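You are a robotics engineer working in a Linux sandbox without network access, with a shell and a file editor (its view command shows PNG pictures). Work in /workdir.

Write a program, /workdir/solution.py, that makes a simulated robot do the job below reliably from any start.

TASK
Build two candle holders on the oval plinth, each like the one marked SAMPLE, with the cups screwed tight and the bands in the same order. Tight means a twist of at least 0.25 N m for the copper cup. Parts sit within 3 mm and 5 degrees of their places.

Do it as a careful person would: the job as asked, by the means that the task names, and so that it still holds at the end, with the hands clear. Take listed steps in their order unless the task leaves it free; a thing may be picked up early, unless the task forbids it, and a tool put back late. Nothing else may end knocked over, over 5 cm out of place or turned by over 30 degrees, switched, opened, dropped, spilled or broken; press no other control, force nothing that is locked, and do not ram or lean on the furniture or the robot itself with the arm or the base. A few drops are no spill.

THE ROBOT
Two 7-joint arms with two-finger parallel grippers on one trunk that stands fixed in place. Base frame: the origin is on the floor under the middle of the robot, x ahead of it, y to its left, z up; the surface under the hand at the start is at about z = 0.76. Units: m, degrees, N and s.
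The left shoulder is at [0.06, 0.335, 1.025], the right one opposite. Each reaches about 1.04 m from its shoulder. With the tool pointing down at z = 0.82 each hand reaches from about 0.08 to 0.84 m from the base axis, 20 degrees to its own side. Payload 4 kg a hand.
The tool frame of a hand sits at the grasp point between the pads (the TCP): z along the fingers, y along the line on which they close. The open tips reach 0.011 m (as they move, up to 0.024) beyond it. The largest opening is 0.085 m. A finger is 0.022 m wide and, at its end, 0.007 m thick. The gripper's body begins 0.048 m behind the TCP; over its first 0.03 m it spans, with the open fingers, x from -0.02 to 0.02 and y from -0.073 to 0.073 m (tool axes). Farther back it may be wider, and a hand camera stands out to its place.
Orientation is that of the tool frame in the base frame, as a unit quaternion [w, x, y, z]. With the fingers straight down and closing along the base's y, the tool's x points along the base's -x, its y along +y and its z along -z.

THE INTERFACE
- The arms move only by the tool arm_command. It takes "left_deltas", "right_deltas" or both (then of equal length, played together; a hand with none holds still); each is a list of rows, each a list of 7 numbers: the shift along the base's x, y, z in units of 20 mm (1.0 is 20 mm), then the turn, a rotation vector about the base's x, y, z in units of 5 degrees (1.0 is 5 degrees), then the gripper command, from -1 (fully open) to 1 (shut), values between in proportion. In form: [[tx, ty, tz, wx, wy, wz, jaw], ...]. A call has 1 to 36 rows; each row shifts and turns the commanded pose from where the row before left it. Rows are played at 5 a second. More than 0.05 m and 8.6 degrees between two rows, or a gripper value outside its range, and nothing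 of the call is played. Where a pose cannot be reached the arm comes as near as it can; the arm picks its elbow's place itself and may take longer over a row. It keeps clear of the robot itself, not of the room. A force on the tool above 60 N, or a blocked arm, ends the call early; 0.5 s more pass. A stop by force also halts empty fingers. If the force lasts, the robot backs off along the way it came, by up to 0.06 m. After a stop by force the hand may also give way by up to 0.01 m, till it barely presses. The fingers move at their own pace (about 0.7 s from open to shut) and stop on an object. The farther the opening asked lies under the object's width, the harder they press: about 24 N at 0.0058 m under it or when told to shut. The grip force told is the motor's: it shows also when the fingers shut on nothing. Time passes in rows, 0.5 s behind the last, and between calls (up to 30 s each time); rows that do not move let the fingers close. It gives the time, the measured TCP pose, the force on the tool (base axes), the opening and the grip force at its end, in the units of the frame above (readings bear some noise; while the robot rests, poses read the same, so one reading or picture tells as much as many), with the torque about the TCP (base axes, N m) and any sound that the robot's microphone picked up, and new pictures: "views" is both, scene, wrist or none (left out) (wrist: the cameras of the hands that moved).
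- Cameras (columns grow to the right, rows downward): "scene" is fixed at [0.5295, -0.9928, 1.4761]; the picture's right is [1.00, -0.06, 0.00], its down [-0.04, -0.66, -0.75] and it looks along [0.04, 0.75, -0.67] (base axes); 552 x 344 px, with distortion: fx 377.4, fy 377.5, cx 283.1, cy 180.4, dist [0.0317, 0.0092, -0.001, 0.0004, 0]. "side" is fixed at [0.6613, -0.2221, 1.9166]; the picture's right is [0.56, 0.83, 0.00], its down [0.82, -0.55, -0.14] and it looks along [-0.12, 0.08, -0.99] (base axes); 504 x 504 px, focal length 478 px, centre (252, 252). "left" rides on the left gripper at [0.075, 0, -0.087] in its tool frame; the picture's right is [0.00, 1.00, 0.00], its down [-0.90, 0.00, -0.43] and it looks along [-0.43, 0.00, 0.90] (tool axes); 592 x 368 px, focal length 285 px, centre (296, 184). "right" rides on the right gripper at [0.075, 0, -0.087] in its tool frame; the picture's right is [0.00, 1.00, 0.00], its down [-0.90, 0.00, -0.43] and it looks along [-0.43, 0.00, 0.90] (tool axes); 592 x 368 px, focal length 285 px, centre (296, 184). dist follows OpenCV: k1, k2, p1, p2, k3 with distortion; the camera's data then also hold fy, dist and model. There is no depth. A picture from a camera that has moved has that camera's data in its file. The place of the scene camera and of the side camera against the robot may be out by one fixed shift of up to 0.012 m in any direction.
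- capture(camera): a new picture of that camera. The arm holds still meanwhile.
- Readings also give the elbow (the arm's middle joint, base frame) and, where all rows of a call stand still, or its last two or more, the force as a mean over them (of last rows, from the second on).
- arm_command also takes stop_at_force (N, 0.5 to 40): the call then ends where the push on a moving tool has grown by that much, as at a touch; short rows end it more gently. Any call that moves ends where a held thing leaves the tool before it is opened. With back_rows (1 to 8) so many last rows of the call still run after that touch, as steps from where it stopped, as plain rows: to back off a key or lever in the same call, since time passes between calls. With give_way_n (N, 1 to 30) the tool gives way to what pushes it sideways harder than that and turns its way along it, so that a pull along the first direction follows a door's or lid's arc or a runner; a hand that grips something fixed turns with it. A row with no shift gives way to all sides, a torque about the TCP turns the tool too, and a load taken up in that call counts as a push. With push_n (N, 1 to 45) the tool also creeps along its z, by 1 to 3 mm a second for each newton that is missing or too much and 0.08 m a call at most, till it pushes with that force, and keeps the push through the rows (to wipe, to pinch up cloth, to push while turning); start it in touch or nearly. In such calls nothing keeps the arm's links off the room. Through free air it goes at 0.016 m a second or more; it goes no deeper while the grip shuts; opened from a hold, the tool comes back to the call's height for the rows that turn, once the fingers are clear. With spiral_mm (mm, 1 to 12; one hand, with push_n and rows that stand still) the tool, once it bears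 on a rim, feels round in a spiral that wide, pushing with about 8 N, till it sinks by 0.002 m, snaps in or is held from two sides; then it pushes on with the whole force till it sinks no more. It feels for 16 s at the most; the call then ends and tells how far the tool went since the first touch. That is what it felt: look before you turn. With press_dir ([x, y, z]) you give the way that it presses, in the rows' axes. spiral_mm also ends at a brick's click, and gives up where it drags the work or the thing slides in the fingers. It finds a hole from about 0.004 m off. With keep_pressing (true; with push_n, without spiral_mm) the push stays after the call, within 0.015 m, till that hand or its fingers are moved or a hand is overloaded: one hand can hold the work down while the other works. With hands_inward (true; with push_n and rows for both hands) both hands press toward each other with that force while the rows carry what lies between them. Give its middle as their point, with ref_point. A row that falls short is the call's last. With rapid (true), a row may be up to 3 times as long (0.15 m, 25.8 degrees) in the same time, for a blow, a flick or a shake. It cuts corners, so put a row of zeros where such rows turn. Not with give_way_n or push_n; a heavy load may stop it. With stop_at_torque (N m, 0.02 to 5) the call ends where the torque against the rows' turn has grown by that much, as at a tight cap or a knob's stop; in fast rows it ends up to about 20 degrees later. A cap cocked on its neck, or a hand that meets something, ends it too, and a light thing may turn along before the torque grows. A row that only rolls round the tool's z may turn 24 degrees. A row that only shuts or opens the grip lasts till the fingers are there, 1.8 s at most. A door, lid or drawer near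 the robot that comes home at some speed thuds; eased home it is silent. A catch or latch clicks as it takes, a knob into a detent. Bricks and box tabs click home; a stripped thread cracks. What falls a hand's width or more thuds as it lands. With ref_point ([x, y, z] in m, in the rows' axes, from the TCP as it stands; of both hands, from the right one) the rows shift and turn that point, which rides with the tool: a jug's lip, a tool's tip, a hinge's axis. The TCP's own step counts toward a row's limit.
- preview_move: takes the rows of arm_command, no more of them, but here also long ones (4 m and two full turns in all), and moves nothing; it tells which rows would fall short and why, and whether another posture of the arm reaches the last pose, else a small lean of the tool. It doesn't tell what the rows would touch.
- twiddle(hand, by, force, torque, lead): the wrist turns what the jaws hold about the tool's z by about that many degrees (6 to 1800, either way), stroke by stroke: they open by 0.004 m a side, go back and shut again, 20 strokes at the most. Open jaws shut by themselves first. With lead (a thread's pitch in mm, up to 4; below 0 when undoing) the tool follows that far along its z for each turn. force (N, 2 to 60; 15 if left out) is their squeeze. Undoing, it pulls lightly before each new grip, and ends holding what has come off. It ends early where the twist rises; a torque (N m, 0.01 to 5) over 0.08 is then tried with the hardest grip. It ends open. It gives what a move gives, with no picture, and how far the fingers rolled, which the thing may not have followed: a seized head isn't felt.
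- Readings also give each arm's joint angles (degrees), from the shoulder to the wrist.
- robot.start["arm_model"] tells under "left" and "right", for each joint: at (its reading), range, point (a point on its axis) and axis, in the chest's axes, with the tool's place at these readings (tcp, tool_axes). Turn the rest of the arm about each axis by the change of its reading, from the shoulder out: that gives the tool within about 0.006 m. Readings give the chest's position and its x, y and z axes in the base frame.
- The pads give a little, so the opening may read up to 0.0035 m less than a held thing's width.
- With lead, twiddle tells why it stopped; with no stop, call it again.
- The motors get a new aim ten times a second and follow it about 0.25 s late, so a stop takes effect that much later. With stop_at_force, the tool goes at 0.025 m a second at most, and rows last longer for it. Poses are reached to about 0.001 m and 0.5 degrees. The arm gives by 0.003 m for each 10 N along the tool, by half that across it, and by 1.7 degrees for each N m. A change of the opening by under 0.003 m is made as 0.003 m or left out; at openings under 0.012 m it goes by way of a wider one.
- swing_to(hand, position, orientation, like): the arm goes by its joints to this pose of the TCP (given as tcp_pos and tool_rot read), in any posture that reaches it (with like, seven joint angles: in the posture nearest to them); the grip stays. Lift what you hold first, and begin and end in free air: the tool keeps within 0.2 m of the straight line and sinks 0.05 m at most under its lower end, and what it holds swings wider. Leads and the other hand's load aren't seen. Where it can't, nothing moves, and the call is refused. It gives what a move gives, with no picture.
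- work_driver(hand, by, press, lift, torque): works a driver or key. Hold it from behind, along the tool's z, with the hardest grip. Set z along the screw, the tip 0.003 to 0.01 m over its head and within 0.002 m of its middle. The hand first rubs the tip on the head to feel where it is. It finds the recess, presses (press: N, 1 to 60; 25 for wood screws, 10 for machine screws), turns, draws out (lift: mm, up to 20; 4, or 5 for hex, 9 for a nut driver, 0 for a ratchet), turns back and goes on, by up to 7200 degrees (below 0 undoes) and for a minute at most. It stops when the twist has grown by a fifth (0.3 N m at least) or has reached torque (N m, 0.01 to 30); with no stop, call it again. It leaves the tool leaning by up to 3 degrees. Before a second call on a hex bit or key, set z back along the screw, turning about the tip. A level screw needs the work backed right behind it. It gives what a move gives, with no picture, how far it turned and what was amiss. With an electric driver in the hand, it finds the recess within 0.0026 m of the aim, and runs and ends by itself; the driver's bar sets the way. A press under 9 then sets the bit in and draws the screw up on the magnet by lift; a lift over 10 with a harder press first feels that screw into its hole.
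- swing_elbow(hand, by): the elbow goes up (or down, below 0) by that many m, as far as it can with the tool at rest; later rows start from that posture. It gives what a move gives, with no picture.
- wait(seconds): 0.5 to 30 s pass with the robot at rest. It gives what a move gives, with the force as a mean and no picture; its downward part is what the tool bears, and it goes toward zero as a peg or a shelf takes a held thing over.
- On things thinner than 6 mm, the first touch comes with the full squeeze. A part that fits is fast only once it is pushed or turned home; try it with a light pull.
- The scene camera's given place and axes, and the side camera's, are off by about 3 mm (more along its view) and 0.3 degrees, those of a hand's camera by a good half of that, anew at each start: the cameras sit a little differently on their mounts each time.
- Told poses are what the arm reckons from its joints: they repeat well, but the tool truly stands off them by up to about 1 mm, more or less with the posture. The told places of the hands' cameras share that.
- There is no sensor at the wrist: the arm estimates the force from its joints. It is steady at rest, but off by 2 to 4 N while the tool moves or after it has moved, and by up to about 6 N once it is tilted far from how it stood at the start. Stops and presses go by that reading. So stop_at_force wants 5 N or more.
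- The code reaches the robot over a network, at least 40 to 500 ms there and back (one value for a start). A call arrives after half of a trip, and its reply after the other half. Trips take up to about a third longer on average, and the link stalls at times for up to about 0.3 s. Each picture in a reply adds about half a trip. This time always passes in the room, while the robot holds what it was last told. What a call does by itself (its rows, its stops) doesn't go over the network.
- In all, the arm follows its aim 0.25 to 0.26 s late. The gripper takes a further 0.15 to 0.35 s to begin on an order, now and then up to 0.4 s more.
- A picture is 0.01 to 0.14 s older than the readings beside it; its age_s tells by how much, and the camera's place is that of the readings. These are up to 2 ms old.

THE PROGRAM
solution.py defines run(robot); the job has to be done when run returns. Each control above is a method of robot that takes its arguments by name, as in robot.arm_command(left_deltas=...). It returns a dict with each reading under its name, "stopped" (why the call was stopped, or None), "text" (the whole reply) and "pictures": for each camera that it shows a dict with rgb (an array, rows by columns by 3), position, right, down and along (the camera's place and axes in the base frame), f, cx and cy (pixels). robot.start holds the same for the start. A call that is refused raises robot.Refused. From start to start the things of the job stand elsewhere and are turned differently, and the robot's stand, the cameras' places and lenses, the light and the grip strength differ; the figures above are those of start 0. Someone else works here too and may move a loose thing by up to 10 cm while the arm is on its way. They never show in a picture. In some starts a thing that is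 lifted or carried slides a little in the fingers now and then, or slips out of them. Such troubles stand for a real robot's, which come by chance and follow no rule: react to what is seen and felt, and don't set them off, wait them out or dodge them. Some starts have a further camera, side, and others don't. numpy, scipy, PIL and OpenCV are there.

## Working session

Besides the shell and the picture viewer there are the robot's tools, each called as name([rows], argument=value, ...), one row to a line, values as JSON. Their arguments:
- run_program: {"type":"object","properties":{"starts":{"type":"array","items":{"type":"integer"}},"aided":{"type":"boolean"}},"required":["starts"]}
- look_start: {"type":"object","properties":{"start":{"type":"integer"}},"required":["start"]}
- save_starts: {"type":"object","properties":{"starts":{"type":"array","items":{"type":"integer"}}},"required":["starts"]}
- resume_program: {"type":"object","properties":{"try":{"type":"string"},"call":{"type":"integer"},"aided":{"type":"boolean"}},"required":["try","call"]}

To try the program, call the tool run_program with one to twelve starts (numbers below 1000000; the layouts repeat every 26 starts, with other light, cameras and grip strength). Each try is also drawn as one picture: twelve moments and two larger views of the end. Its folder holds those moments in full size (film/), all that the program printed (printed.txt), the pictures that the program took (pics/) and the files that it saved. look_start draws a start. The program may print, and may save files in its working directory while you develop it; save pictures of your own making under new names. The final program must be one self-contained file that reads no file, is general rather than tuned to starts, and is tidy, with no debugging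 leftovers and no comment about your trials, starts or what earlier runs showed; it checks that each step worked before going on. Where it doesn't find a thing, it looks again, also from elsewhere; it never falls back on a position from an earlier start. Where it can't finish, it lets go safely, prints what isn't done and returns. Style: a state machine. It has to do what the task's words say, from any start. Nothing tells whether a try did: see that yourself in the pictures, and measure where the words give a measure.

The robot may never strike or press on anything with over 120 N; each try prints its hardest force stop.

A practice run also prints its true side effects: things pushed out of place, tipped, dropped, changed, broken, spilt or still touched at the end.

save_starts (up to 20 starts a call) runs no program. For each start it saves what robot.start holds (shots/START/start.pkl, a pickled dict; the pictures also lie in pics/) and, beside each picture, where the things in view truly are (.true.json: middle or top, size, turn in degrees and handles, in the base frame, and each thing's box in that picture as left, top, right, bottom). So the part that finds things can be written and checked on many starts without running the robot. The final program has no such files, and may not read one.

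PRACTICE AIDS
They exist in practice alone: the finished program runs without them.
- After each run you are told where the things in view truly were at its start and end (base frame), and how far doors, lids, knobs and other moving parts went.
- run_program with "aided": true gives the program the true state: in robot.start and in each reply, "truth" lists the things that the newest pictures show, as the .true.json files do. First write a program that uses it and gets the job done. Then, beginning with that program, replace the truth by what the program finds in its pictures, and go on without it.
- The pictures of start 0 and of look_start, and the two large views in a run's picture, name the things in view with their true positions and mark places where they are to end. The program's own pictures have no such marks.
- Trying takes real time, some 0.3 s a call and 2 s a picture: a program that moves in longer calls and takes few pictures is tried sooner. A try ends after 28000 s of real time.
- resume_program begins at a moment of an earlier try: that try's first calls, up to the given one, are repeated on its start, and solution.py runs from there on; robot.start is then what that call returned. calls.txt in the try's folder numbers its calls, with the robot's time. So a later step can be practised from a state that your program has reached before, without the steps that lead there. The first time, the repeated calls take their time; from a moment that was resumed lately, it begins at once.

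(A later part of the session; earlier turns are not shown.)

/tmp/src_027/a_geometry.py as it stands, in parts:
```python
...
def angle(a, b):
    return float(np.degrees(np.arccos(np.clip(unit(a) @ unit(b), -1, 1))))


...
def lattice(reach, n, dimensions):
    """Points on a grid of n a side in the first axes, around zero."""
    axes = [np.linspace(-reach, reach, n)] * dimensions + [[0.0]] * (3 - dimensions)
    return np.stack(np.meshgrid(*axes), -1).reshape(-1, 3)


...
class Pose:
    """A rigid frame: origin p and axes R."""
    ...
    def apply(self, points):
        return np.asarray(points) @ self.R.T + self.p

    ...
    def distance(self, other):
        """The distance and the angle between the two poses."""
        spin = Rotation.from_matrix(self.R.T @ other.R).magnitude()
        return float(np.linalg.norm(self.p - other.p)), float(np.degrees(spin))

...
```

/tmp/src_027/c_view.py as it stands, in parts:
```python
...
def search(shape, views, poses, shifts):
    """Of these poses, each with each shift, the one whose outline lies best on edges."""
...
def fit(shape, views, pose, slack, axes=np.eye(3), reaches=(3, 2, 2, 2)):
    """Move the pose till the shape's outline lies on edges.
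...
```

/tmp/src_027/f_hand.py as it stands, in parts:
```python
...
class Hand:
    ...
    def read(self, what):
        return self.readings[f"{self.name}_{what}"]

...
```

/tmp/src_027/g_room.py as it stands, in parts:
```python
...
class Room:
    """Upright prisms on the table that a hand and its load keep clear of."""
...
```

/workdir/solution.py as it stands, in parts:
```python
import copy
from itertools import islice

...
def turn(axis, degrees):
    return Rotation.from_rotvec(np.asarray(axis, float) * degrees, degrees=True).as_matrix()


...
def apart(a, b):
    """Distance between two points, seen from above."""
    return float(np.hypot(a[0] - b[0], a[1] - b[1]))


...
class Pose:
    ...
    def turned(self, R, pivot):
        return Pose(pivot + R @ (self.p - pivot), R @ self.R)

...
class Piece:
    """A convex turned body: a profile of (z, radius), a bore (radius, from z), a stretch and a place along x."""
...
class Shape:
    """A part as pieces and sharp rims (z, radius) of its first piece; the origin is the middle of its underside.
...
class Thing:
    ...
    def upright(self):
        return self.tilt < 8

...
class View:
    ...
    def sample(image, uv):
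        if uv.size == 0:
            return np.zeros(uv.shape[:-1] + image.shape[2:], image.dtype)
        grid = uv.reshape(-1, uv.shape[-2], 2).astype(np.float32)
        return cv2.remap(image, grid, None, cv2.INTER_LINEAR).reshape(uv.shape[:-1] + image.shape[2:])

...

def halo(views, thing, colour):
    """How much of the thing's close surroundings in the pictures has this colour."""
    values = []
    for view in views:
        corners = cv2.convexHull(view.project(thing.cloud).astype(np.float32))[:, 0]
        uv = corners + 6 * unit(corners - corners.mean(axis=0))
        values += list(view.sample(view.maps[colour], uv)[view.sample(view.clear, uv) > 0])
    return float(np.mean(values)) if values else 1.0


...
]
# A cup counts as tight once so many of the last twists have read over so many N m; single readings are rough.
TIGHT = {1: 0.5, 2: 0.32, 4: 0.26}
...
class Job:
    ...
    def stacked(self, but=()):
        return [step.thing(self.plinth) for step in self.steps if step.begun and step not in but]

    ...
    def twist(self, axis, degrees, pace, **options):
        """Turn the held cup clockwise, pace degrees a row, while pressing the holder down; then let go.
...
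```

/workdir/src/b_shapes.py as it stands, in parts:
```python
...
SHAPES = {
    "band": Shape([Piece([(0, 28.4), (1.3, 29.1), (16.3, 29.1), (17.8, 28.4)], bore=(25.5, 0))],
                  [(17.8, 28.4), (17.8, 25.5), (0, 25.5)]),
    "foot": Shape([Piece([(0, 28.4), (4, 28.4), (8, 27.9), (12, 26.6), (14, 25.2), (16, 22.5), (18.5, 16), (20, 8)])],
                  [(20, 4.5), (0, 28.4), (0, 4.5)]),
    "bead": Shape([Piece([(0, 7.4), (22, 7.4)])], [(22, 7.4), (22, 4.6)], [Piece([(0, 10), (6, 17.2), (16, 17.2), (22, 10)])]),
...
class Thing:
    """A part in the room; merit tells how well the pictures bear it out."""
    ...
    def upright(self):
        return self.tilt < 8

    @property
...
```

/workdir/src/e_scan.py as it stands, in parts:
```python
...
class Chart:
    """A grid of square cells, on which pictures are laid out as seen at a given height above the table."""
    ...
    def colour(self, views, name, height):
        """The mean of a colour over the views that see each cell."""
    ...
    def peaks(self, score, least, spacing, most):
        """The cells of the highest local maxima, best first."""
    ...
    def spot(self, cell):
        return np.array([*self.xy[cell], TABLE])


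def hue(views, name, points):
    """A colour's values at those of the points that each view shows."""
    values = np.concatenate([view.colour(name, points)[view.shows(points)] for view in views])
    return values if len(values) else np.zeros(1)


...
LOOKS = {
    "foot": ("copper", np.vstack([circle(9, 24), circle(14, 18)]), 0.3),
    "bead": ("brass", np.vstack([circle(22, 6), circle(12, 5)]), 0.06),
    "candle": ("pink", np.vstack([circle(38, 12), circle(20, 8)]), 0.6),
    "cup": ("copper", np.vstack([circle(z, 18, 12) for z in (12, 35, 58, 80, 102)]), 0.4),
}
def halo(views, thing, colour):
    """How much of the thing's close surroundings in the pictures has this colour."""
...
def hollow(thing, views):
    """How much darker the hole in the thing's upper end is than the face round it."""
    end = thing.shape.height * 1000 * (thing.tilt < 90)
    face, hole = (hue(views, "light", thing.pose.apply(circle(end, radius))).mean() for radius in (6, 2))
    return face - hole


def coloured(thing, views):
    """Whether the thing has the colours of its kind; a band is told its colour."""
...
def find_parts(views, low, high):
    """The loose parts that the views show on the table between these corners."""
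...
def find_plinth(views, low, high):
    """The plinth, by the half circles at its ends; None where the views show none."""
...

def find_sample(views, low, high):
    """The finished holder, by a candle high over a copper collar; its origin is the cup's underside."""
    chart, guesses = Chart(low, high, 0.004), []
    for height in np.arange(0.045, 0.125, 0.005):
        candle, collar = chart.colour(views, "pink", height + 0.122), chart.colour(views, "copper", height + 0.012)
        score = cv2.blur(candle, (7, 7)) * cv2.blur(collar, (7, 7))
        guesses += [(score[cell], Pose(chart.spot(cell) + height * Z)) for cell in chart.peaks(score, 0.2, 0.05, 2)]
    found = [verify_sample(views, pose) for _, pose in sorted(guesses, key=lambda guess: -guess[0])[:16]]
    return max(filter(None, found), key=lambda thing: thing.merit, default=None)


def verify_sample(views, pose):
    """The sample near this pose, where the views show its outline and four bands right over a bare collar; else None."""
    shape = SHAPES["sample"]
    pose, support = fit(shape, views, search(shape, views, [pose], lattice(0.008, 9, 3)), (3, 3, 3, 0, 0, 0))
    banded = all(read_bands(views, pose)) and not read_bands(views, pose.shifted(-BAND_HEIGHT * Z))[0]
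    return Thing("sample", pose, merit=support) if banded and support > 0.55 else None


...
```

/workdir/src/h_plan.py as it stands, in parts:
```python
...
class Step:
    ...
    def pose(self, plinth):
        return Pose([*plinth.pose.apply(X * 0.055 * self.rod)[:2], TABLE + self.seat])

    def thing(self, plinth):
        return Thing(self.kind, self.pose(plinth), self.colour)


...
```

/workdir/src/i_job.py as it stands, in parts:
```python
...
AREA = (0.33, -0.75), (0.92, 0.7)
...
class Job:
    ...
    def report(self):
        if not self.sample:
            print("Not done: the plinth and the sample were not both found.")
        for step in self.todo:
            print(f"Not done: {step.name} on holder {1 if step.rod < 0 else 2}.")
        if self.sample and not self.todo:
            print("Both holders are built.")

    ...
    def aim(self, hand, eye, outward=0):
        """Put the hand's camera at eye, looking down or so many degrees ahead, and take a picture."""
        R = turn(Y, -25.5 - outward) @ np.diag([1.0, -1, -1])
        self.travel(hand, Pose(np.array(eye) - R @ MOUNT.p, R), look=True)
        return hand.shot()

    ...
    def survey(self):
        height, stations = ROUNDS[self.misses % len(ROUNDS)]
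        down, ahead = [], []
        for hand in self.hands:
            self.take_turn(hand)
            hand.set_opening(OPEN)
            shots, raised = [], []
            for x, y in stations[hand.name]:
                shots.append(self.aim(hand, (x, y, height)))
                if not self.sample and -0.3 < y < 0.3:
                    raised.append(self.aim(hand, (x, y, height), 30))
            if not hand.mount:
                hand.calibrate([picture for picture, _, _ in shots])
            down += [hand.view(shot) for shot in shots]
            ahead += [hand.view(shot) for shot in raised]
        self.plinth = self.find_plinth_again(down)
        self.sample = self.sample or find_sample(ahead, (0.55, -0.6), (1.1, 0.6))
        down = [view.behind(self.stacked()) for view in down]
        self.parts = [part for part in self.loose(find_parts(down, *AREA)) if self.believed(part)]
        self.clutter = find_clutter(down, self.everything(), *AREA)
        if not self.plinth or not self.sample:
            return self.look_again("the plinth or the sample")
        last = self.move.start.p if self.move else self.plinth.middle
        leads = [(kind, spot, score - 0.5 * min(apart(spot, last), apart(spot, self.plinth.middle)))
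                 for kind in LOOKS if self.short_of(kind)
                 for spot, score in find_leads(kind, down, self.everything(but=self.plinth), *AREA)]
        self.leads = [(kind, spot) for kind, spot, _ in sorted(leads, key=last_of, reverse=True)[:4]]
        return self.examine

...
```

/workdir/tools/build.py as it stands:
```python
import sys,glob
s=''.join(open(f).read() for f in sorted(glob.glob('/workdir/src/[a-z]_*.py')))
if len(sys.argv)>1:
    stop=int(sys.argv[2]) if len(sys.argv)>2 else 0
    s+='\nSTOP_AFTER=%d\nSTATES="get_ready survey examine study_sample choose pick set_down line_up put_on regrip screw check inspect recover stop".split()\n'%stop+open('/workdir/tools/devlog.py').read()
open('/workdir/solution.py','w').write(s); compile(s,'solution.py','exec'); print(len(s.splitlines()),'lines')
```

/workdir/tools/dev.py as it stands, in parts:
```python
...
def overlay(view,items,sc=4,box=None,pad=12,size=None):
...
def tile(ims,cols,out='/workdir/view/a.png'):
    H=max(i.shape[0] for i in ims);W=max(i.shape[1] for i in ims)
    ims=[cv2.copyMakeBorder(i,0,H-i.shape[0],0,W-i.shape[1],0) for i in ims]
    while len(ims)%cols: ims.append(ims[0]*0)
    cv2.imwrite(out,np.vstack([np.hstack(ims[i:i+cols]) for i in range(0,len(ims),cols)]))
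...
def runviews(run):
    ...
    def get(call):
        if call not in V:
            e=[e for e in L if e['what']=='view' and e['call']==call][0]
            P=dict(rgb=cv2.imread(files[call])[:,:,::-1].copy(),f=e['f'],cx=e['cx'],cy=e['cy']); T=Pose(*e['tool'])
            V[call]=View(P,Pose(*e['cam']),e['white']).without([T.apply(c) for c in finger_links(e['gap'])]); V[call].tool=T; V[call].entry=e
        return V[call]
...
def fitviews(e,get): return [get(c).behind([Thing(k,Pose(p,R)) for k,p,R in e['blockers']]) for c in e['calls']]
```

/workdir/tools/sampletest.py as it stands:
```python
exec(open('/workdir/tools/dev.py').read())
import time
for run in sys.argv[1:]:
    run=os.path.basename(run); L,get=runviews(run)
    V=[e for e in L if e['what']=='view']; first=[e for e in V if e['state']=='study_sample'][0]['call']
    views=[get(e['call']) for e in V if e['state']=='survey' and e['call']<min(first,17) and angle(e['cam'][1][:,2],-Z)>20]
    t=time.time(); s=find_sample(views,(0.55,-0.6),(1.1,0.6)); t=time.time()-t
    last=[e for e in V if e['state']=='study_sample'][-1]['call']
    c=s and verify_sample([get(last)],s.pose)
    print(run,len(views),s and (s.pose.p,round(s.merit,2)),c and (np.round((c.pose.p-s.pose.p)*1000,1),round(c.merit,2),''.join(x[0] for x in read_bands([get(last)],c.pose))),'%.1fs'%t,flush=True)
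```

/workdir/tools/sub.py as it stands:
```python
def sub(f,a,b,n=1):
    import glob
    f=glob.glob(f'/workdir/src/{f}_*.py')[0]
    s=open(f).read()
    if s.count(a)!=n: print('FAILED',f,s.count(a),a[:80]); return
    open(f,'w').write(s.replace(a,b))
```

View /workdir/view/a.png

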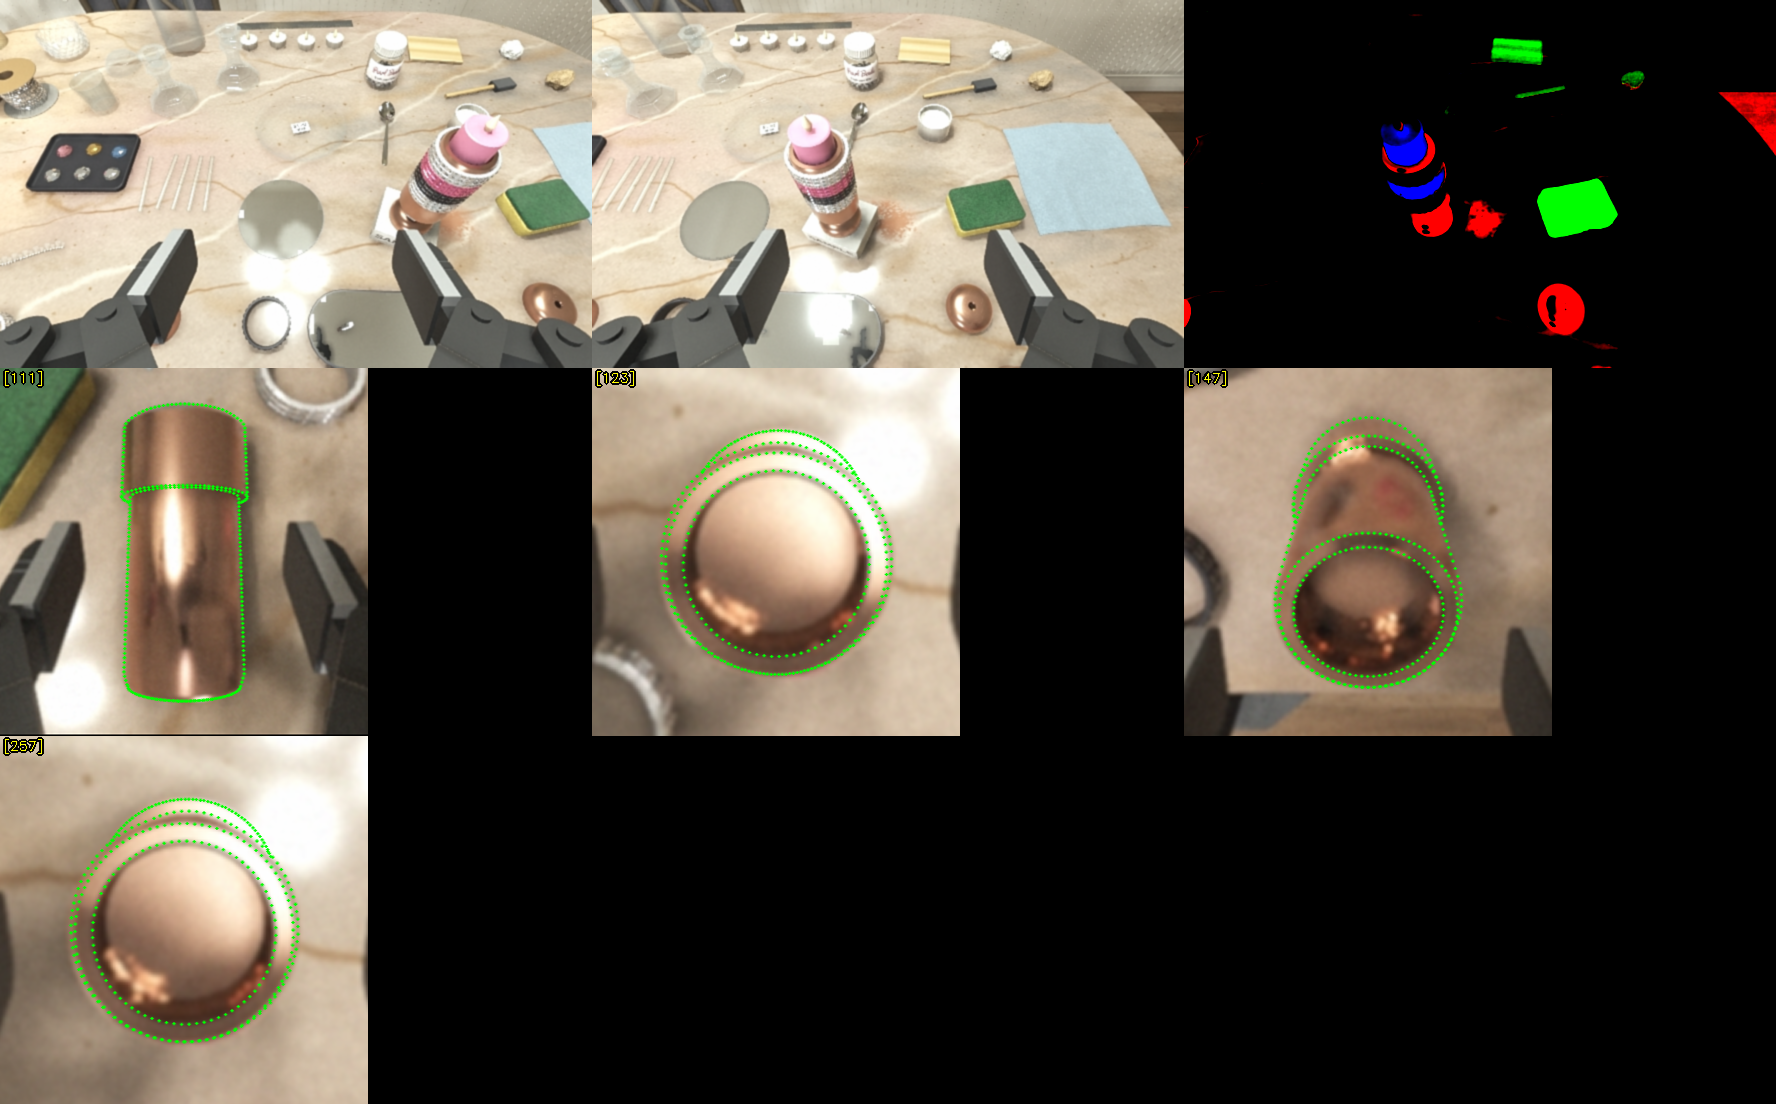

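```bash
cd /workdir && cat > /tmp/m.py <<'E'
exec(open('/workdir/tools/dev.py').read())
import collections
S=collections.defaultdict(list)
for run in sorted(glob.glob('/workdir/runs/02[2-7]_*')):
    run=os.path.basename(run); L,get=runviews(run)
    first=[e for e in L if e['what']=='view' and e['state']=='survey' and e['call']<17 and angle(e['cam'][1][:,2],-Z)<20]
    down=[get(e['call']) for e in first]; seen=[]
    for e in L:
        if e['what']=='fit' and e['who']=='pick' and e['kind'] in LOOKS and e['support']>0.65:
            t=Thing(e['kind'],Pose(*e['pose'])); name,pts,least=LOOKS[t.kind]; v=fitviews(e,get)
            k=t.kind+('' if t.upright else 'L')
            S[k,'pick'].append((hue(v,name,t.pose.apply(pts)).mean(),run[-4:],e['calls'][0]))
            s=hue(down,name,t.pose.apply(pts)).mean()
            if s>0.02: S[k,'survey'].append((s,run[-4:],e['calls'][0]))
for k in sorted(S): print(k,len(S[k]),LOOKS[k[0].rstrip('L')][2],' '.join('%.2f(%s:%d)'%x for x in sorted(S[k])[:7]),'med %.2f'%np.median([x[0] for x in S[k]]))
E
python3 /tmp/m.py
```

```text
('bead', 'pick') 72 0.06 0.61(rt95:353) 0.61(rt64:73) 0.62(rt69:71) 0.62(rt95:289) 0.63(rt69:54) 0.63(rt92:207) 0.63(rt70:180) med 0.70
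('bead', 'survey') 57 0.06 0.24(rt29:53) 0.25(rt60:53) 0.32(rt76:131) 0.34(rt62:67) 0.35(1038:53) 0.39(rt95:353) 0.42(1038:69) med 0.64
('beadL', 'pick') 1 0.06 0.70(1014:38) med 0.70
('beadL', 'survey') 1 0.06 0.50(1014:38) med 0.50
('candle', 'pick') 52 0.6 0.90(rt76:439) 0.90(rt70:283) 0.90(rt42:410) 0.90(rt70:322) 0.90(1014:386) 0.90(rt64:423) 0.90(rt70:302) med 0.91
('candle', 'survey') 47 0.6 0.11(rt74:336) 0.44(rt71:433) 0.57(rt66:209) 0.83(rt42:395) 0.84(rt42:80) 0.89(rt71:406) 0.91(1036:380) med 0.95
('candleL', 'pick') 5 0.6 0.95(rt70:342) 0.96(rt73:473) 0.99(rt66:247) 0.99(rt66:271) 1.00(rt70:356) med 0.99
('cup', 'pick') 58 0.4 0.36(1014:123) 0.41(1014:257) 0.71(rt30:212) 0.79(rt30:145) 0.84(rt71:214) 0.85(1033:100) 0.86(rt71:175) med 0.96
('cup', 'survey') 31 0.4 0.02(rt30:212) 0.03(rt29:228) 0.04(rt29:99) 0.07(1028:168) 0.07(1038:237) 0.10(rt76:352) 0.12(rt62:95) med 0.38
('cupL', 'pick') 54 0.4 0.71(rt69:167) 0.76(1036:207) 0.78(rt74:176) 0.78(rt30:134) 0.79(1038:208) 0.80(rt57:97) 0.80(1038:221) med 0.84
('cupL', 'survey') 45 0.4 0.03(rt73:324) 0.04(rt66:153) 0.10(rt42:248) 0.15(rt70:233) 0.17(1038:221) 0.17(1032:295) 0.24(rt62:215) med 0.81
('foot', 'pick') 82 0.3 0.80(1032:36) 0.81(rt62:21) 0.81(rt69:20) 0.81(1032:21) 0.82(1036:20) 0.82(rt96:46) 0.82(rt70:78) med 0.85
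('foot', 'survey') 64 0.3 0.17(rt70:42) 0.23(rt70:63) 0.27(rt71:92) 0.35(rt92:175) 0.36(rt96:59) 0.78(rt49:37) 0.78(rt33:22) med 0.82
('footL', 'pick') 15 0.3 0.34(rt96:86) 0.40(rt96:104) 0.43(rt95:63) 0.74(rt76:45) 0.74(rt92:46) 0.78(rt52:47) 0.79(rt52:150) med 0.84
('footL', 'survey') 1 0.3 0.23(rt96:86) med 0.23
```

```bash
cd /workdir && cat > /tmp/e.py <<'E'
exec(open('/workdir/tools/sub.py').read())
s=open('/workdir/src/e_scan.py').read()
a=s.index('def find_sample'); b=s.index('def verify_sample')
s=s[:a]+'''def find_sample(views, low, high):
    """The finished holder on its block, by a pink candle high over a copper collar; its origin is the cup's underside."""
    chart, height = Chart(low, high, 0.004), 0.079
    candle, collar = chart.colour(views, "pink", height + 0.122), chart.colour(views, "copper", height + 0.012)
    cells = chart.peaks(cv2.blur(candle, (7, 7)) * cv2.blur(collar, (7, 7)), 0.05, 0.05, 6)
    found = [verify_sample(views, Pose(chart.spot(cell) + height * Z)) for cell in cells]
    return max(filter(None, found), key=lambda thing: thing.merit, default=None)


'''+s[b:]
open('/workdir/src/e_scan.py','w').write(s)
sub('e','''    pose, support = fit(shape, views, search(shape, views, [pose], lattice(0.008, 9, 3)), (3, 3, 3, 0, 0, 0))''',
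'''    pose, support = fit(shape, views, search(shape, views, [pose], lattice(0.028, 29, 2)), (3, 3, 3, 0, 0, 0))''')
sub('e','''(12, 35, 58, 80, 102)]), 0.4),''','''(12, 35, 58, 80, 102)]), 0.25),''')
sub('b','''        return self.tilt < 8
''','''        return self.tilt < (15 if self.kind == "bead" else 8)
''')
E
python3 /tmp/e.py; (python3 tools/sampletest.py runs/02[2-4]* > /tmp/o1 & python3 tools/sampletest.py runs/02[5-7]* > /tmp/o2; wait); cat /tmp/o1 /tmp/o2 | sed -e 's/array//g' | tr -d '()[],'
```

```text
022_start29 3  0.7482 -0.1011  0.8383 0.74 -1.6 -0.5  0.7 0.73 'sbps' 0.1s
022_start30 3  0.8753 -0.0403  0.84   0.79 -1.3 -0.1 -0.  0.73 'sbps' 0.2s
022_start33 3  0.8222 -0.2143  0.8396 0.78 -1.8 -0.1  0.4 0.73 'sbps' 0.2s
022_start42 3  0.8471 -0.2228  0.8396 0.77 -1.2 -0.6  0.2 0.76 'sbps' 0.1s
022_start49 3  0.8151 -0.1255  0.8376 0.69 -0.8  0.6  1.3 0.74 'sbps' 0.3s
022_start60 3  0.7938 -0.0731  0.8391 0.75 -0.8 -0.5  0.  0.72 'sbps' 0.1s
023_start57 3  0.7979 -0.1478  0.839  0.75 -2.4  0.2  0.6 0.72 'sbps' 0.1s
023_start61 3  0.8271 -0.1477  0.8392 0.75 -2.1  0.1  1.6 0.78 'sbps' 0.1s
023_start62 3  0.8729 -0.1704  0.8394 0.75 -2.1  0.7  0.8 0.77 'sbps' 0.2s
023_start64 3  0.7963 -0.0602  0.8393 0.72 -1.   0.9  0.6 0.74 'sbps' 0.1s
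024_start66 3  0.7365 -0.145   0.8387 0.76 -1.5 -0.2  1.4 0.76 'sbps' 0.1s
024_start69 3  0.8269 -0.1848  0.839  0.75 -1.4 -0.1  0.5 0.74 'sbps' 0.1s
024_start70 3  0.8472 -0.1593  0.8399 0.75 -1.5  0.1  0.  0.72 'sbps' 0.2s
025_start52 3  0.8002 -0.2421  0.8387 0.83 -1.4  0.4  0.3 0.77 'sbps' 0.1s
025_start92 3  0.7361 -0.1457  0.8395 0.64 1.9 1.5 3.6 0.68 'sbps' 0.1s
025_start95 3  0.8276 -0.1847  0.8402 0.75 -1.4  0.2 -0.3 0.7 'sbps' 0.1s
025_start96 3  0.8458 -0.1597  0.8383 0.77 -0.6 -0.1  0.7 0.71 'sbps' 0.1s
026_start71 3  0.8604 -0.1207  0.8389 0.77 -2.1 -0.6  1.1 0.76 'sbps' 0.1s
026_start73 3  0.7446 -0.1563  0.8396 0.82 -0.9 -0.7  0.4 0.75 'sbps' 0.1s
026_start74 3  0.8581 -0.1929  0.8392 0.8 -1.6 -0.   0.8 0.76 'sbps' 0.2s
026_start76 3  0.7988 -0.0736  0.8384 0.76 -2.7 -0.4  0.8 0.72 'sbps' 0.1s
027_start1014 3  0.8012 -0.2405  0.839  0.78 -1.8  0.1  0.5 0.71 'sbps' 0.1s
027_start1028 3  0.7368 -0.1451  0.8382 0.76 -2.7 -0.1  1.4 0.7 'sbps' 0.1s
027_start1031 3  0.8267 -0.1841  0.8386 0.77 -1.9  0.5  0.4 0.76 'sbps' 0.1s
027_start1032 3  0.8476 -0.1596  0.839  0.77 -2.2 -0.3  0.8 0.71 'sbps' 0.2s
027_start1033 3  0.8604 -0.1234  0.8387 0.74 -1.9  0.8  1.1 0.73 'sbps' 0.1s
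027_start1035 3  0.744  -0.1573  0.8391 0.77 -1.9 -0.2 -0.6 0.74 'sbps' 0.1s
027_start1036 3  0.8575 -0.1917  0.8395 0.75 -1.1 -0.2 -0.2 0.69 'sbps' 0.2s
027_start1038 3  0.7977 -0.074   0.8387 0.75 -1.1  0.2  0.6 0.75 'sbps' 0.1s
027_start1039 3  0.7294 -0.2556  0.8391 0.8 -1.5  0.7  0.5 0.75 'sbps' 0.1s
```

```bash
cd /workdir && cat tools/surv.py
```

```text
exec(open('/workdir/tools/dettest.py').read().split('def job(')[0])
def job(run):
    try: V,T=first_survey(run)
    except Exception as e: return run+' ERR '+repr(e)[:60]
    P=find_parts(V,*AREA); pl=find_plinth(V,*AREA); out=[]
    if pl: P=[p for p in P if Room([pl]).clearance(np.array([[*p.middle[:2],TABLE]]))>0.01]
    else: out.append('NOPLINTH')
    for kind,n in (('foot',2),('bead',2),('cup',2),('candle',2),('band',8)):
        Q=sorted((p for p in P if p.kind==kind),key=lambda p:-p.merit)
        tr=[t for t in T if kind in t['name']]
        miss=[t['centre'][:2] for t in tr if not any(apart(t['centre'],p.middle)<0.012 for p in Q[:n])]
        if len(Q)!=n or miss: out.append('%s n=%d miss %s extra %s'%(kind,len(Q),miss,[(np.round(p.middle[:2],2).tolist(),round(p.merit,2)) for p in Q if not any(apart(t['centre'],p.middle)<0.012 for t in tr)]))
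    return run+' '+' | '.join(out)+'  min '+' '.join('%s %.2f'%(k,min([p.merit for p in sorted([p for p in P if p.kind==k],key=lambda p:-p.merit)[:n]] or [0])) for k,n in (('foot',2),('bead',2),('cup',2),('candle',2),('band',8)))
if __name__=='__main__':
    with Pool(2) as p:
        for r in p.imap(job,sys.argv[1:]): print(r,flush=True)
```

```bash
cd /workdir && cat > tools/surv2.py <<'E'
exec(open('/workdir/tools/dev.py').read())
from multiprocessing import Pool
def job(run):
    run=os.path.basename(run); L,get=runviews(run)
    V=[]
    for e in L:
        if e['what']=='view':
            if e['state']!='survey' or e['call']>18: break
            if angle(e['cam'][1][:,2],-Z)<20: V.append(get(e['call']))
    P=find_parts(V,*AREA); pl=find_plinth(V,*AREA); out=[]
    P=[p for p in P if not pl or Room([pl]).distance(p.middle)>0.01]
    for kind,n in (('foot',2),('bead',2),('cup',2),('candle',2),('band',8)):
        Q=sorted((p.merit for p in P if p.kind==kind),reverse=True)
        out.append('%s%s %s'%(kind,'' if len(Q)==n else '(%d!)'%len(Q),' '.join('%.2f'%q for q in Q[n-1:] or Q[-1:])))
    return run[-10:]+' '+' | '.join(out)+' plinth %.2f'%(pl.merit if pl else 0)
if __name__=='__main__':
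    with Pool(2) as p:
        for r in p.imap(job,sys.argv[1:]): print(r,flush=True)
E
python3 tools/surv2.py runs/02[2-7]_*
cat > /tmp/s.py <<'E'
exec(open('/workdir/tools/dev.py').read())
L,get=runviews('027_start1014'); ims=[]
V=[get(c) for c in (6,11,13)]
for p in ([0.692,-0.021,0.76],[0.568,-0.087,0.76]):
    for v in V:
        ims.append(overlay(v,[(SHAPES['bead'],Pose(p))],size=300,pad=25))
    pose = search(SHAPES['bead'], V, [Pose(p)], lattice(0.005, 11, 2)); pose,s=fit(SHAPES['bead'],V,pose,(3,3,.5,0,0,4)); t=Thing('bead',pose,merit=s)
    print(pose.p,s,halo(V,t,'strange'),hollow(t,V),coloured(t,V))
tile(ims,3)
E
python3 /tmp/s.py
```

```text
22_start29 foot 0.77 | bead 0.57 | cup 0.70 | candle 0.79 | band 0.62 plinth 0.74
22_start30 foot 0.90 | bead 0.62 | cup 0.72 | candle 0.82 | band 0.73 plinth 0.81
22_start33 foot 0.78 | bead 0.57 | cup 0.71 | candle 0.88 | band 0.72 plinth 0.76
22_start42 foot 0.76 | bead 0.67 | cup 0.64 | candle 0.73 | band 0.62 plinth 0.70
22_start49 foot 0.74 | bead 0.62 | cup 0.59 | candle 0.68 | band 0.54 plinth 0.63
22_start60 foot 0.83 | bead 0.65 | cup 0.69 | candle 0.87 | band 0.59 plinth 0.71
23_start57 foot 0.81 | bead 0.60 | cup 0.70 | candle 0.83 | band 0.67 plinth 0.76
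23_start61 foot 0.81 | bead 0.63 | cup 0.67 | candle 0.85 | band 0.66 plinth 0.71
23_start62 foot 0.72 | bead 0.64 | cup 0.56 | candle 0.74 | band 0.69 plinth 0.72
23_start64 foot 0.83 | bead 0.59 | cup 0.74 | candle 0.84 | band 0.70 plinth 0.73
24_start66 foot 0.82 | bead 0.58 | cup 0.69 | candle 0.89 | band 0.68 plinth 0.72
24_start69 foot 0.76 | bead 0.55 | cup 0.67 | candle 0.88 | band 0.64 plinth 0.79
24_start70 foot 0.81 | bead 0.53 | cup 0.71 | candle 0.83 | band 0.67 plinth 0.76
25_start52 foot 0.67 | bead 0.50 | cup 0.68 | candle 0.84 | band 0.73 plinth 0.76
25_start92 foot 0.77 | bead 0.49 | cup 0.67 | candle 0.86 | band 0.66 plinth 0.68
25_start95 foot 0.77 | bead 0.53 | cup 0.69 | candle 0.80 | band 0.65 plinth 0.76
25_start96 foot 0.79 | bead 0.59 | cup 0.65 | candle 0.80 | band 0.66 plinth 0.71
26_start71 foot 0.85 | bead 0.61 | cup 0.71 | candle 0.84 | band 0.64 plinth 0.81
26_start73 foot 0.81 | bead 0.56 | cup 0.73 | candle 0.80 | band 0.74 plinth 0.73
26_start74 foot 0.81 | bead 0.51 | cup 0.74 | candle 0.80 | band 0.69 plinth 0.73
26_start76 foot 0.79 | bead 0.66 | cup 0.70 | candle 0.88 | band 0.70 plinth 0.79
_start1014 foot 0.73 | bead(1!) 0.53 | cup 0.66 | candle 0.84 | band 0.62 plinth 0.73
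_start1028 foot 0.83 | bead 0.51 | cup 0.65 | candle 0.87 | band(7!) 0.67 plinth 0.68
_start1031 foot 0.80 | bead 0.58 | cup 0.71 | candle 0.84 | band 0.66 plinth 0.79
_start1032 foot 0.76 | bead 0.53 | cup 0.68 | candle 0.79 | band 0.68 plinth 0.78
_start1033 foot 0.81 | bead 0.57 | cup 0.75 | candle 0.78 | band 0.64 plinth 0.78
_start1035 foot 0.86 | bead 0.57 | cup 0.76 | candle 0.91 | band 0.71 plinth 0.77
_start1036 foot 0.71 | bead 0.53 | cup 0.68 | candle 0.80 | band 0.58 plinth 0.69
_start1038 foot 0.80 | bead 0.64 | cup 0.70 | candle 0.85 | band 0.70 plinth 0.80
_start1039 foot 0.84 | bead 0.55 | cup 0.70 | candle 0.86 | band 0.71 plinth 0.78
[ 0.69   -0.0181  0.76  ] 0.4250744597234496 0.021908923983573914 0.420079 True
[ 0.5686 -0.0859  0.7599] 0.4792548712951456 0.0 0.48601463 True
```

```bash
cd /workdir && cat tools/screwtr.py; python3 tools/screwtr.py $(cd runs; ls -d 027*) 2>&1 | cut -c1-260 | tail -40
```

```text
import sys,re
for run in sys.argv[1:]:
    L=open(f'/workdir/runs/{run}/trace.txt').read().split('\n'); on=False; prev=None; out=[]
    for l in L:
        if l.startswith('=='):
            if out: print(run,' '.join(out)); out=[]
            on='screw' in l; continue
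        m=re.match(r'   #(\d+).* n=(\d+) (.*?) ?p \[(.*?)\] F \[(.*?)\] T \[(.*?)\] gap (\S+) q \[(.*?)\] ?(.*)',l)
        if not on or not m: continue
        T=float(m.group(6).split(',')[2]); q7=int(m.group(8).split(',')[6])
        if prev and 'push_n' in prev[0]:
            out.append('%s%s%+d:%.2f'%('' if 'torque' in prev[0] else 'p','!' if prev[3] else '',prev[2]-prev[4],prev[1]-T))
        prev=(m.group(3),T,q7,m.group(9).strip(),prev[2] if prev else q7)
027_start1014 +0:0.03 -261:0.02 -260:0.02 -260:0.05 -260:0.04 !-174:-0.11 p-8:0.33 p-8:0.45
027_start1014 -62:0.05 -204:0.02 -204:0.01 -205:0.03 -204:0.02 -204:0.03 !-204:-0.01 p-8:0.04 !-121:-0.05 p-11:0.42 p-11:0.24 p-10:0.39
027_start1028 !+0:0.03 p-9:0.04 !-60:-0.03 p-9:0.05 -260:0.04 !-106:-0.03 p-10:0.03 -260:0.04 !-37:0.02 p-9:0.04 !-241:-0.01 p-9:0.05 -260:0.14 !-13:-0.16 p-9:0.37 p-9:0.34
027_start1028 -225:0.08 !-171:-0.04 p-8:0.05 !-140:-0.03 p-8:0.04 !-206:-0.03 p-9:0.04 !-194:-0.01 p-9:0.04 -252:0.04 !-138:-0.05 p-9:0.02 !-40:-0.24 p-8:0.43 p-9:0.21 p-8:0.45
027_start1031 +0:0.01 -151:0.03 -151:0.06 -151:0.03 -151:0.03 -150:0.03 -151:0.04 -150:0.03 -151:0.04 -151:0.05 !-33:-0.24 p-9:0.51
027_start1031 -104:0.08 -123:0.01 -123:-0.01 -123:0.04 -123:0.06 -123:0.03 -123:0.10 -123:0.03 -123:0.01 -123:-0.04 -124:0.03 -124:0.02 !-78:-0.08 p-10:0.56
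027_start1032 +0:0.11 -95:0.05 -94:0.02 !-51:0.01 p-10:-0.05 -94:0.03 -95:0.04 !-68:-0.04 p-10:0.01 -94:0.05 -94:0.00 -94:0.03 -95:0.07 -95:-0.03 -95:0.02 -95:0.01 -94:0.00 -94:0.01 !-58:0.03 p-10:0.06 !-44:-0.22 p-9:0.33 p-9:0.40
027_start1032 !-21:0.01 p-10:0.05 -179:0.02 -179:0.06 -179:0.03 !-144:0.04 p-9:0.04 !-18:-0.04 p-9:0.05 -180:0.05 -180:0.06 -179:0.04 !-155:-0.40 p-7:0.78
027_start1033 +0:0.05 +132:0.02 +131:0.04 +131:0.04 +131:-0.01 +130:0.03 +131:-0.01 +131:0.04 +131:-0.01 +131:-0.03 +131:-0.06 +132:-0.09 !+101:-0.42 p+10:0.76
027_start1033 -106:0.03 -123:0.04 -123:0.09 !-71:-0.01 p-10:0.04 -124:0.07 -123:-0.01 -124:-0.02 -124:0.07 -123:0.03 -124:0.03 -123:0.05 -123:0.08 -123:0.20 p-8:0.43 p-9:0.67
027_start1035 +0:0.01 -258:0.05 -257:0.06 !-206:-0.01 p-9:0.02 -257:0.07 !-229:-0.22 p-8:0.22 p-8:0.49 p-9:0.24 p-8:0.46
027_start1035 -239:0.04 -251:0.02 -251:0.04 -251:0.05 -251:0.00 !-182:-0.27 p-8:0.38 p-9:0.35
027_start1036 +0:-0.01 -177:0.03 -177:0.02 -177:0.05 -177:0.04 -177:0.02 -178:0.04 -177:0.03 !-115:-0.30 p-9:0.40 p-10:0.40
027_start1036 -31:0.08 -151:0.06 -152:0.04 -152:0.04 -152:0.02 -151:0.02 -152:0.03 -152:0.02 -152:0.05 -152:0.04 !-22:-0.22 p-9:0.36 p-10:0.18 p-10:0.49
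027_start1038 +0:0.05 +267:0.07 +268:0.02 +268:0.03 +268:0.02 !+146:-0.24 p+9:0.55
027_start1038 -155:0.04 -259:0.04 -259:0.04 -259:-0.05 -260:0.03 !-182:-0.18 p-8:0.65
027_start1039 +0:0.02 -246:0.04 -247:0.05 -247:0.02 -247:0.00 !-171:-0.28 p-7:0.56
027_start1039 -70:0.06 -249:0.04 -249:0.03 -249:0.03 -249:0.03 !-176:-0.17 p-8:0.55
```

```bash
cd /workdir && python3 tools/build.py && python3 - <<'E'
import ast,re,collections
s=open('/workdir/solution.py').read(); t=ast.parse(s)
words=collections.Counter(re.findall(r'[A-Za-z_]\w*',s))
for n in ast.walk(t):
    if isinstance(n,(ast.FunctionDef,ast.ClassDef)) and words[n.name]<2: print('unused',n.name)
    if isinstance(n,ast.Attribute) and isinstance(n.ctx,ast.Store) and words[n.attr]<2: print('attr',n.attr)
    if isinstance(n,ast.FunctionDef):
        st={x.id for x in ast.walk(n) if isinstance(x,ast.Name) and isinstance(x.ctx,ast.Store)}|{a.arg for a in n.args.args}
        ld={x.id for x in ast.walk(n) if isinstance(x,ast.Name) and isinstance(x.ctx,ast.Load)}
        u=st-ld-{'_','self'}
        if u: print('local',n.name,u)
for n in t.body:
    if isinstance(n,ast.Assign):
        for x in ast.walk(n.targets[0]):
            if isinstance(x,ast.Name) and words[x.id]<2: print('const',x.id)
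for i,l in enumerate(s.split('\n'),1):
    if len(l)>120: print(i,len(l),l.strip()[:200])
E
```

```text
1775 lines
local search {'score'}
unused __mul__
174 127 "bead": Shape([Piece([(0, 7.4), (22, 7.4)])], [(22, 7.4), (22, 4.6)], [Piece([(0, 10), (6, 17.2), (16, 17.2), (22, 10)])]),
542 121 rims = (("band", 0.018, (0.0284, 0.0255), 16), ("foot", 0.003, (0.0285,), 20), ("bead", 0.022, (0.0075, 0.0045), 12),
601 122 """The finished holder on its block, by a pink candle high over a copper collar; its origin is the cup's underside."""
610 121 """The sample near this pose, where the views show its outline and four bands right over a bare collar; else None."""
957 122 """Poses that lead over everything, at least cruise over the table, to the goal or as far above it as is clear."""
1110 126 """The thing's pose over a spot as it is let go: standing, or, if held from below, about to tip onto its underside."""
1240 122 return [thing for thing in (*self.parts, *self.stacked(), self.plinth, self.sample) if thing and thing is not but]
1253 132 old.kind == part.kind and np.linalg.norm(old.middle - part.middle) < 0.008 and angle(old.pose.axis, part.pose.axis) < 20
1258 121 self.parts = [part for part in self.parts if part.kind != thing.kind or apart(part.middle, thing.middle) > 0.015]
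1444 129 if any(0 < apart(part.middle, other.middle) < part.shape.radius + other.shape.radius + 0.04 for other in wanted):
1589 122 shape, poses = self.plinth.shape, [self.plinth.pose * Pose(R=turn(Z, yaw)) for yaw in np.arange(-9, 9.1, 1.5)]
1590 123 pose, support = fit(shape, views, search(shape, views, poses, lattice(0.012, 25, 2)), (2, 2, 0.5, 0, 0, not marks))
1598 131 pose = search(shape, views, [self.plinth.pose.turned(turn(Z, yaw), pivot) for yaw in range(-45, 16)], lattice(0.002, 3, 2))
1686 121 made, torque, free = self.twist(axis, 10, 2) if stiff else self.twist(axis, at - last, 8, stop_at_torque=0.3)
```

```bash
cd /workdir && cat > /tmp/e.py <<'E'
exec(open('/workdir/tools/sub.py').read())
sub('a','import copy\n','''"""Build two candle holders on the oval plinth, like the sample.

The hand cameras find the plinth, the sample and the loose parts by fitting the parts' outlines to the edges in their
pictures. Each rod then gets a foot, a bead, a cup that is screwed tight, four bands in the sample's order and a candle.
Every part is looked at before it is gripped, while it is held and once it is in its place.

The class Job at the end is the state machine:

    get_ready > survey > examine > study_sample > choose
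    choose > pick > line_up > put_on (> screw) > check > choose      a part goes onto its holder
    choose > pick > set_down > choose                                a part is stood up or moved out of the way
    choose > regrip > screw > check > choose                         a cup that was let go early is tightened
    choose > inspect > stop                                          all parts are in their places
    any state > recover > survey, or stop                            a check has failed
"""

import copy
''')
sub('b','''    "bead": Shape([Piece([(0, 7.4), (22, 7.4)])], [(22, 7.4), (22, 4.6)], [Piece([(0, 10), (6, 17.2), (16, 17.2), (22, 10)])]),''',
'''    "bead": Shape([Piece([(0, 7.4), (22, 7.4)])], [(22, 7.4), (22, 4.6)],
                  [Piece([(0, 10), (6, 17.2), (16, 17.2), (22, 10)])]),''')
sub('e','''    rims = (("band", 0.018, (0.0284, 0.0255), 16), ("foot", 0.003, (0.0285,), 20), ("bead", 0.022, (0.0075, 0.0045), 12),
            ("candle", 0.038, (0.017,), 8), ("cup", 0.113, (0.024, 0.0193), 4))
    for kind, height, radii, most in rims:
''','''    for kind, (height, radii, most) in RIMS.items():
''')
sub('e','''def halo(views''','''def halo(views''')
sub('e','''(12, 35, 58, 80, 102)]), 0.25),
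}
''','''(12, 35, 58, 80, 102)]), 0.25),
}
# For each kind of part: the height and radii of the circles that it shows from above, and how many guesses to try.
RIMS = {
    "band": (0.018, (0.0284, 0.0255), 16),
    "foot": (0.003, (0.0285,), 20),
    "bead": (0.022, (0.0075, 0.0045), 12),
    "candle": (0.038, (0.017,), 8),
    "cup": (0.113, (0.024, 0.0193), 4),
}
''')
sub('e','''"""The finished holder on its block, by a pink candle high over a copper collar; its origin is the cup's underside."""''',
'''"""The holder on its block, by a pink candle high over a copper collar; its origin is the cup's underside."""''')
sub('e','''"""The sample near this pose, where the views show its outline and four bands right over a bare collar; else None."""''',
'''"""The sample near this pose, if the views show its outline and four bands right over a bare collar; else None."""''')
sub('g','''"""Poses that lead over everything, at least cruise over the table, to the goal or as far above it as is clear."""''',
'''"""Poses that lead over everything, at least cruise over the table, to the goal or a clear place above it."""''')
sub('h','''"""The thing's pose over a spot as it is let go: standing, or, if held from below, about to tip onto its underside."""''',
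'''"""The thing's pose over a spot as it is let go: standing, or, if held from below, about to tip upright."""''')
sub('i','''        return [thing for thing in (*self.parts, *self.stacked(), self.plinth, self.sample) if thing and thing is not but]''',
'''        things = (*self.parts, *self.stacked(), self.plinth, self.sample)
        return [thing for thing in things if thing and thing is not but]''')
sub('i','''            old.kind == part.kind and np.linalg.norm(old.middle - part.middle) < 0.008 and angle(old.pose.axis, part.pose.axis) < 20
            for old in self.parts)''','''            np.linalg.norm(old.middle - part.middle) < 0.008 and angle(old.pose.axis, part.pose.axis) < 20
            for old in self.parts if old.kind == part.kind)''')
sub('i','''        self.parts = [part for part in self.parts if part.kind != thing.kind or apart(part.middle, thing.middle) > 0.015]''',
'''        self.parts = [old for old in self.parts if old.kind != thing.kind or apart(old.middle, thing.middle) > 0.015]''')
sub('i','''                if any(0 < apart(part.middle, other.middle) < part.shape.radius + other.shape.radius + 0.04 for other in wanted):''',
'''                if any(0 < apart(part.middle, other.middle) < part.shape.radius + other.shape.radius + 0.04
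                       for other in wanted):''')
sub('i','''            shape, poses = self.plinth.shape, [self.plinth.pose * Pose(R=turn(Z, yaw)) for yaw in np.arange(-9, 9.1, 1.5)]
        pose, support = fit(shape, views, search(shape, views, poses, lattice(0.012, 25, 2)), (2, 2, 0.5, 0, 0, not marks))''',
'''            shape, poses = SHAPES["plinth"], [self.plinth.pose * Pose(R=turn(Z, yaw)) for yaw in np.linspace(-9, 9, 13)]
        pose = search(shape, views, poses, lattice(0.012, 25, 2))
        pose, support = fit(shape, views, pose, (2, 2, 0.5, 0, 0, 0 if marks else 1))''')
sub('i','''        pose = search(shape, views, [self.plinth.pose.turned(turn(Z, yaw), pivot) for yaw in range(-45, 16)], lattice(0.002, 3, 2))
        pose, support = fit(shape, views, pose, (1, 1, 0.5, 0, 0, 1))''','''        poses = [self.plinth.pose.turned(turn(Z, yaw), pivot) for yaw in range(-45, 16)]
        pose, support = fit(shape, views, search(shape, views, poses, lattice(0.002, 3, 2)), (1, 1, 0.5, 0, 0, 1))''')
sub('i','''            made, torque, free = self.twist(axis, 10, 2) if stiff else self.twist(axis, at - last, 8, stop_at_torque=0.3)
            twists = [*twists, torque] if stiff else []
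''','''            if stiff:
                made, torque, free = self.twist(axis, 10, 2)
                twists.append(torque)
            else:
                made, torque, free = self.twist(axis, at - last, 8, stop_at_torque=0.3)
                twists.clear()
''')
sub('i','''# A cup counts as tight once so many of the last twists have read over so many N m; single readings are rough.''',
'''# A cup counts as tight once so many twists have read over so many N m, since the arm only estimates them.''')
E
python3 /tmp/e.py && python3 tools/build.py && awk 'length>120{print FILENAME": "FNR}' solution.py; grep -n "#" solution.py | grep -v "^[0-9]*:# ----\|# ----" | cut -c1-160; grep -n "print(" solution.py | cut -c1-170
```

```text
1805 lines
394:# Edges of an open finger's pad in the tool frame (mm): from, to, the way to the brighter side.
500:# For each kind of part: its colour, points in it that show this colour, and the least share that must.
507:# For each kind of part: the height and radii of the circles that it shows from above, and how many guesses to try.
1000:# For each kind of part: its width where it is gripped, and the height of the finger tips over its underside.
1003:# Where a part that doesn't stand is gripped, along its axis.
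1005:# Heights over the table: of each part's underside in a holder, and of the top that it has to go over or into.
1203:# Rounds of places to look down from: height of the camera, and its x, y for each hand.
1209:# A cup counts as tight once so many twists have read over so many N m, since the arm only estimates them.
1211:# Offsets at which a part is offered to its holder, one after the other, while it doesn't go on.
1235:                print(f"{state.__name__}: {trouble}")
1242:            print("Not done: the plinth and the sample were not both found.")
1244:            print(f"Not done: {step.name} on holder {1 if step.rod < 0 else 2}.")
1246:            print("Both holders are built.")
1402:            print(f"A {kind} is found at {np.round(part.middle, 3)}, tilted by {part.tilt:.0f} degrees.")
1417:            print(f"Can't find {what}.")
1430:        print("The sample's bands, from below:", ", ".join(order))
1446:            print(f"Moving parts about doesn't get the {self.todo[0].name} any further.")
1546:            print(f"The {thing.name} is not where it was.")
1635:            print("The cup has slid in the fingers; it is put down and taken anew.")
1720:                print(f"The cup is tight after {turned:.0f} degrees, with a twist of {max(twists):.2f} N m.")
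1784:                print(f"The {step.name} was lost right over its place.")
```

```bash
cd /workdir && cat > /tmp/e.py <<'E'
exec(open('/workdir/tools/sub.py').read())
sub('i','''        if not self.sample:
            print("Not done: the plinth and the sample were not both found.")
        for step in self.todo:
            print(f"Not done: {step.name} on holder {1 if step.rod < 0 else 2}.")
        if self.sample and not self.todo:
''','''        if not self.steps:
            print("Nothing is done: the plinth and the sample were not both made out.")
        for step in self.todo:
            print(f"Not done: {step.name} on holder {1 if step.rod < 0 else 2}.")
        if self.steps and not self.todo:
''')
sub('i','''# Rounds of places to look down from: height of the camera, and its x, y for each hand.
ROUNDS = [
    (1.15, {"left": [(0.59, 0.2), (0.59, 0.42)], "right": [(0.59, 0.0), (0.59, -0.22), (0.59, -0.45)]}),
    (1.12, {"left": [(0.5, 0.08), (0.68, 0.1), (0.68, 0.33), (0.5, 0.35)],
            "right": [(0.5, -0.12), (0.68, -0.1), (0.68, -0.33), (0.66, -0.55), (0.5, -0.55), (0.5, -0.33)]}),
]
''','''# Rounds of places to look down from: the camera's x, y for each hand, and its height.
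ROUNDS = [
    {"left": [(0.59, 0.2), (0.59, 0.42)], "right": [(0.59, 0.0), (0.59, -0.22), (0.59, -0.45)]},
    {"left": [(0.5, 0.08), (0.68, 0.1), (0.68, 0.33), (0.5, 0.35)],
     "right": [(0.5, -0.12), (0.68, -0.1), (0.68, -0.33), (0.66, -0.55), (0.5, -0.55), (0.5, -0.33)]},
]
LOOKOUT = 1.15
''')
sub('i','''        height, stations = ROUNDS[self.misses % len(ROUNDS)]
''','''        stations = ROUNDS[self.misses % len(ROUNDS)]
''')
sub('i','''self.aim(hand, (x, y, height)))''','''self.aim(hand, (x, y, LOOKOUT)))''')
sub('i','''self.aim(hand, (x, y, height), 30))''','''self.aim(hand, (x, y, LOOKOUT), 30))''')
E
python3 /tmp/e.py && python3 tools/build.py dev && cp -r src /tmp/src_028; python3 -c "print([(s,s%26) for s in (2003,2005,2007,2008,2009,2011,2012,2013,2014,2017,2022,2025)])"
```

```text
1872 lines
[(2003, 1), (2005, 3), (2007, 5), (2008, 6), (2009, 7), (2011, 9), (2012, 10), (2013, 11), (2014, 12), (2017, 15), (2022, 20), (2025, 23)]
```

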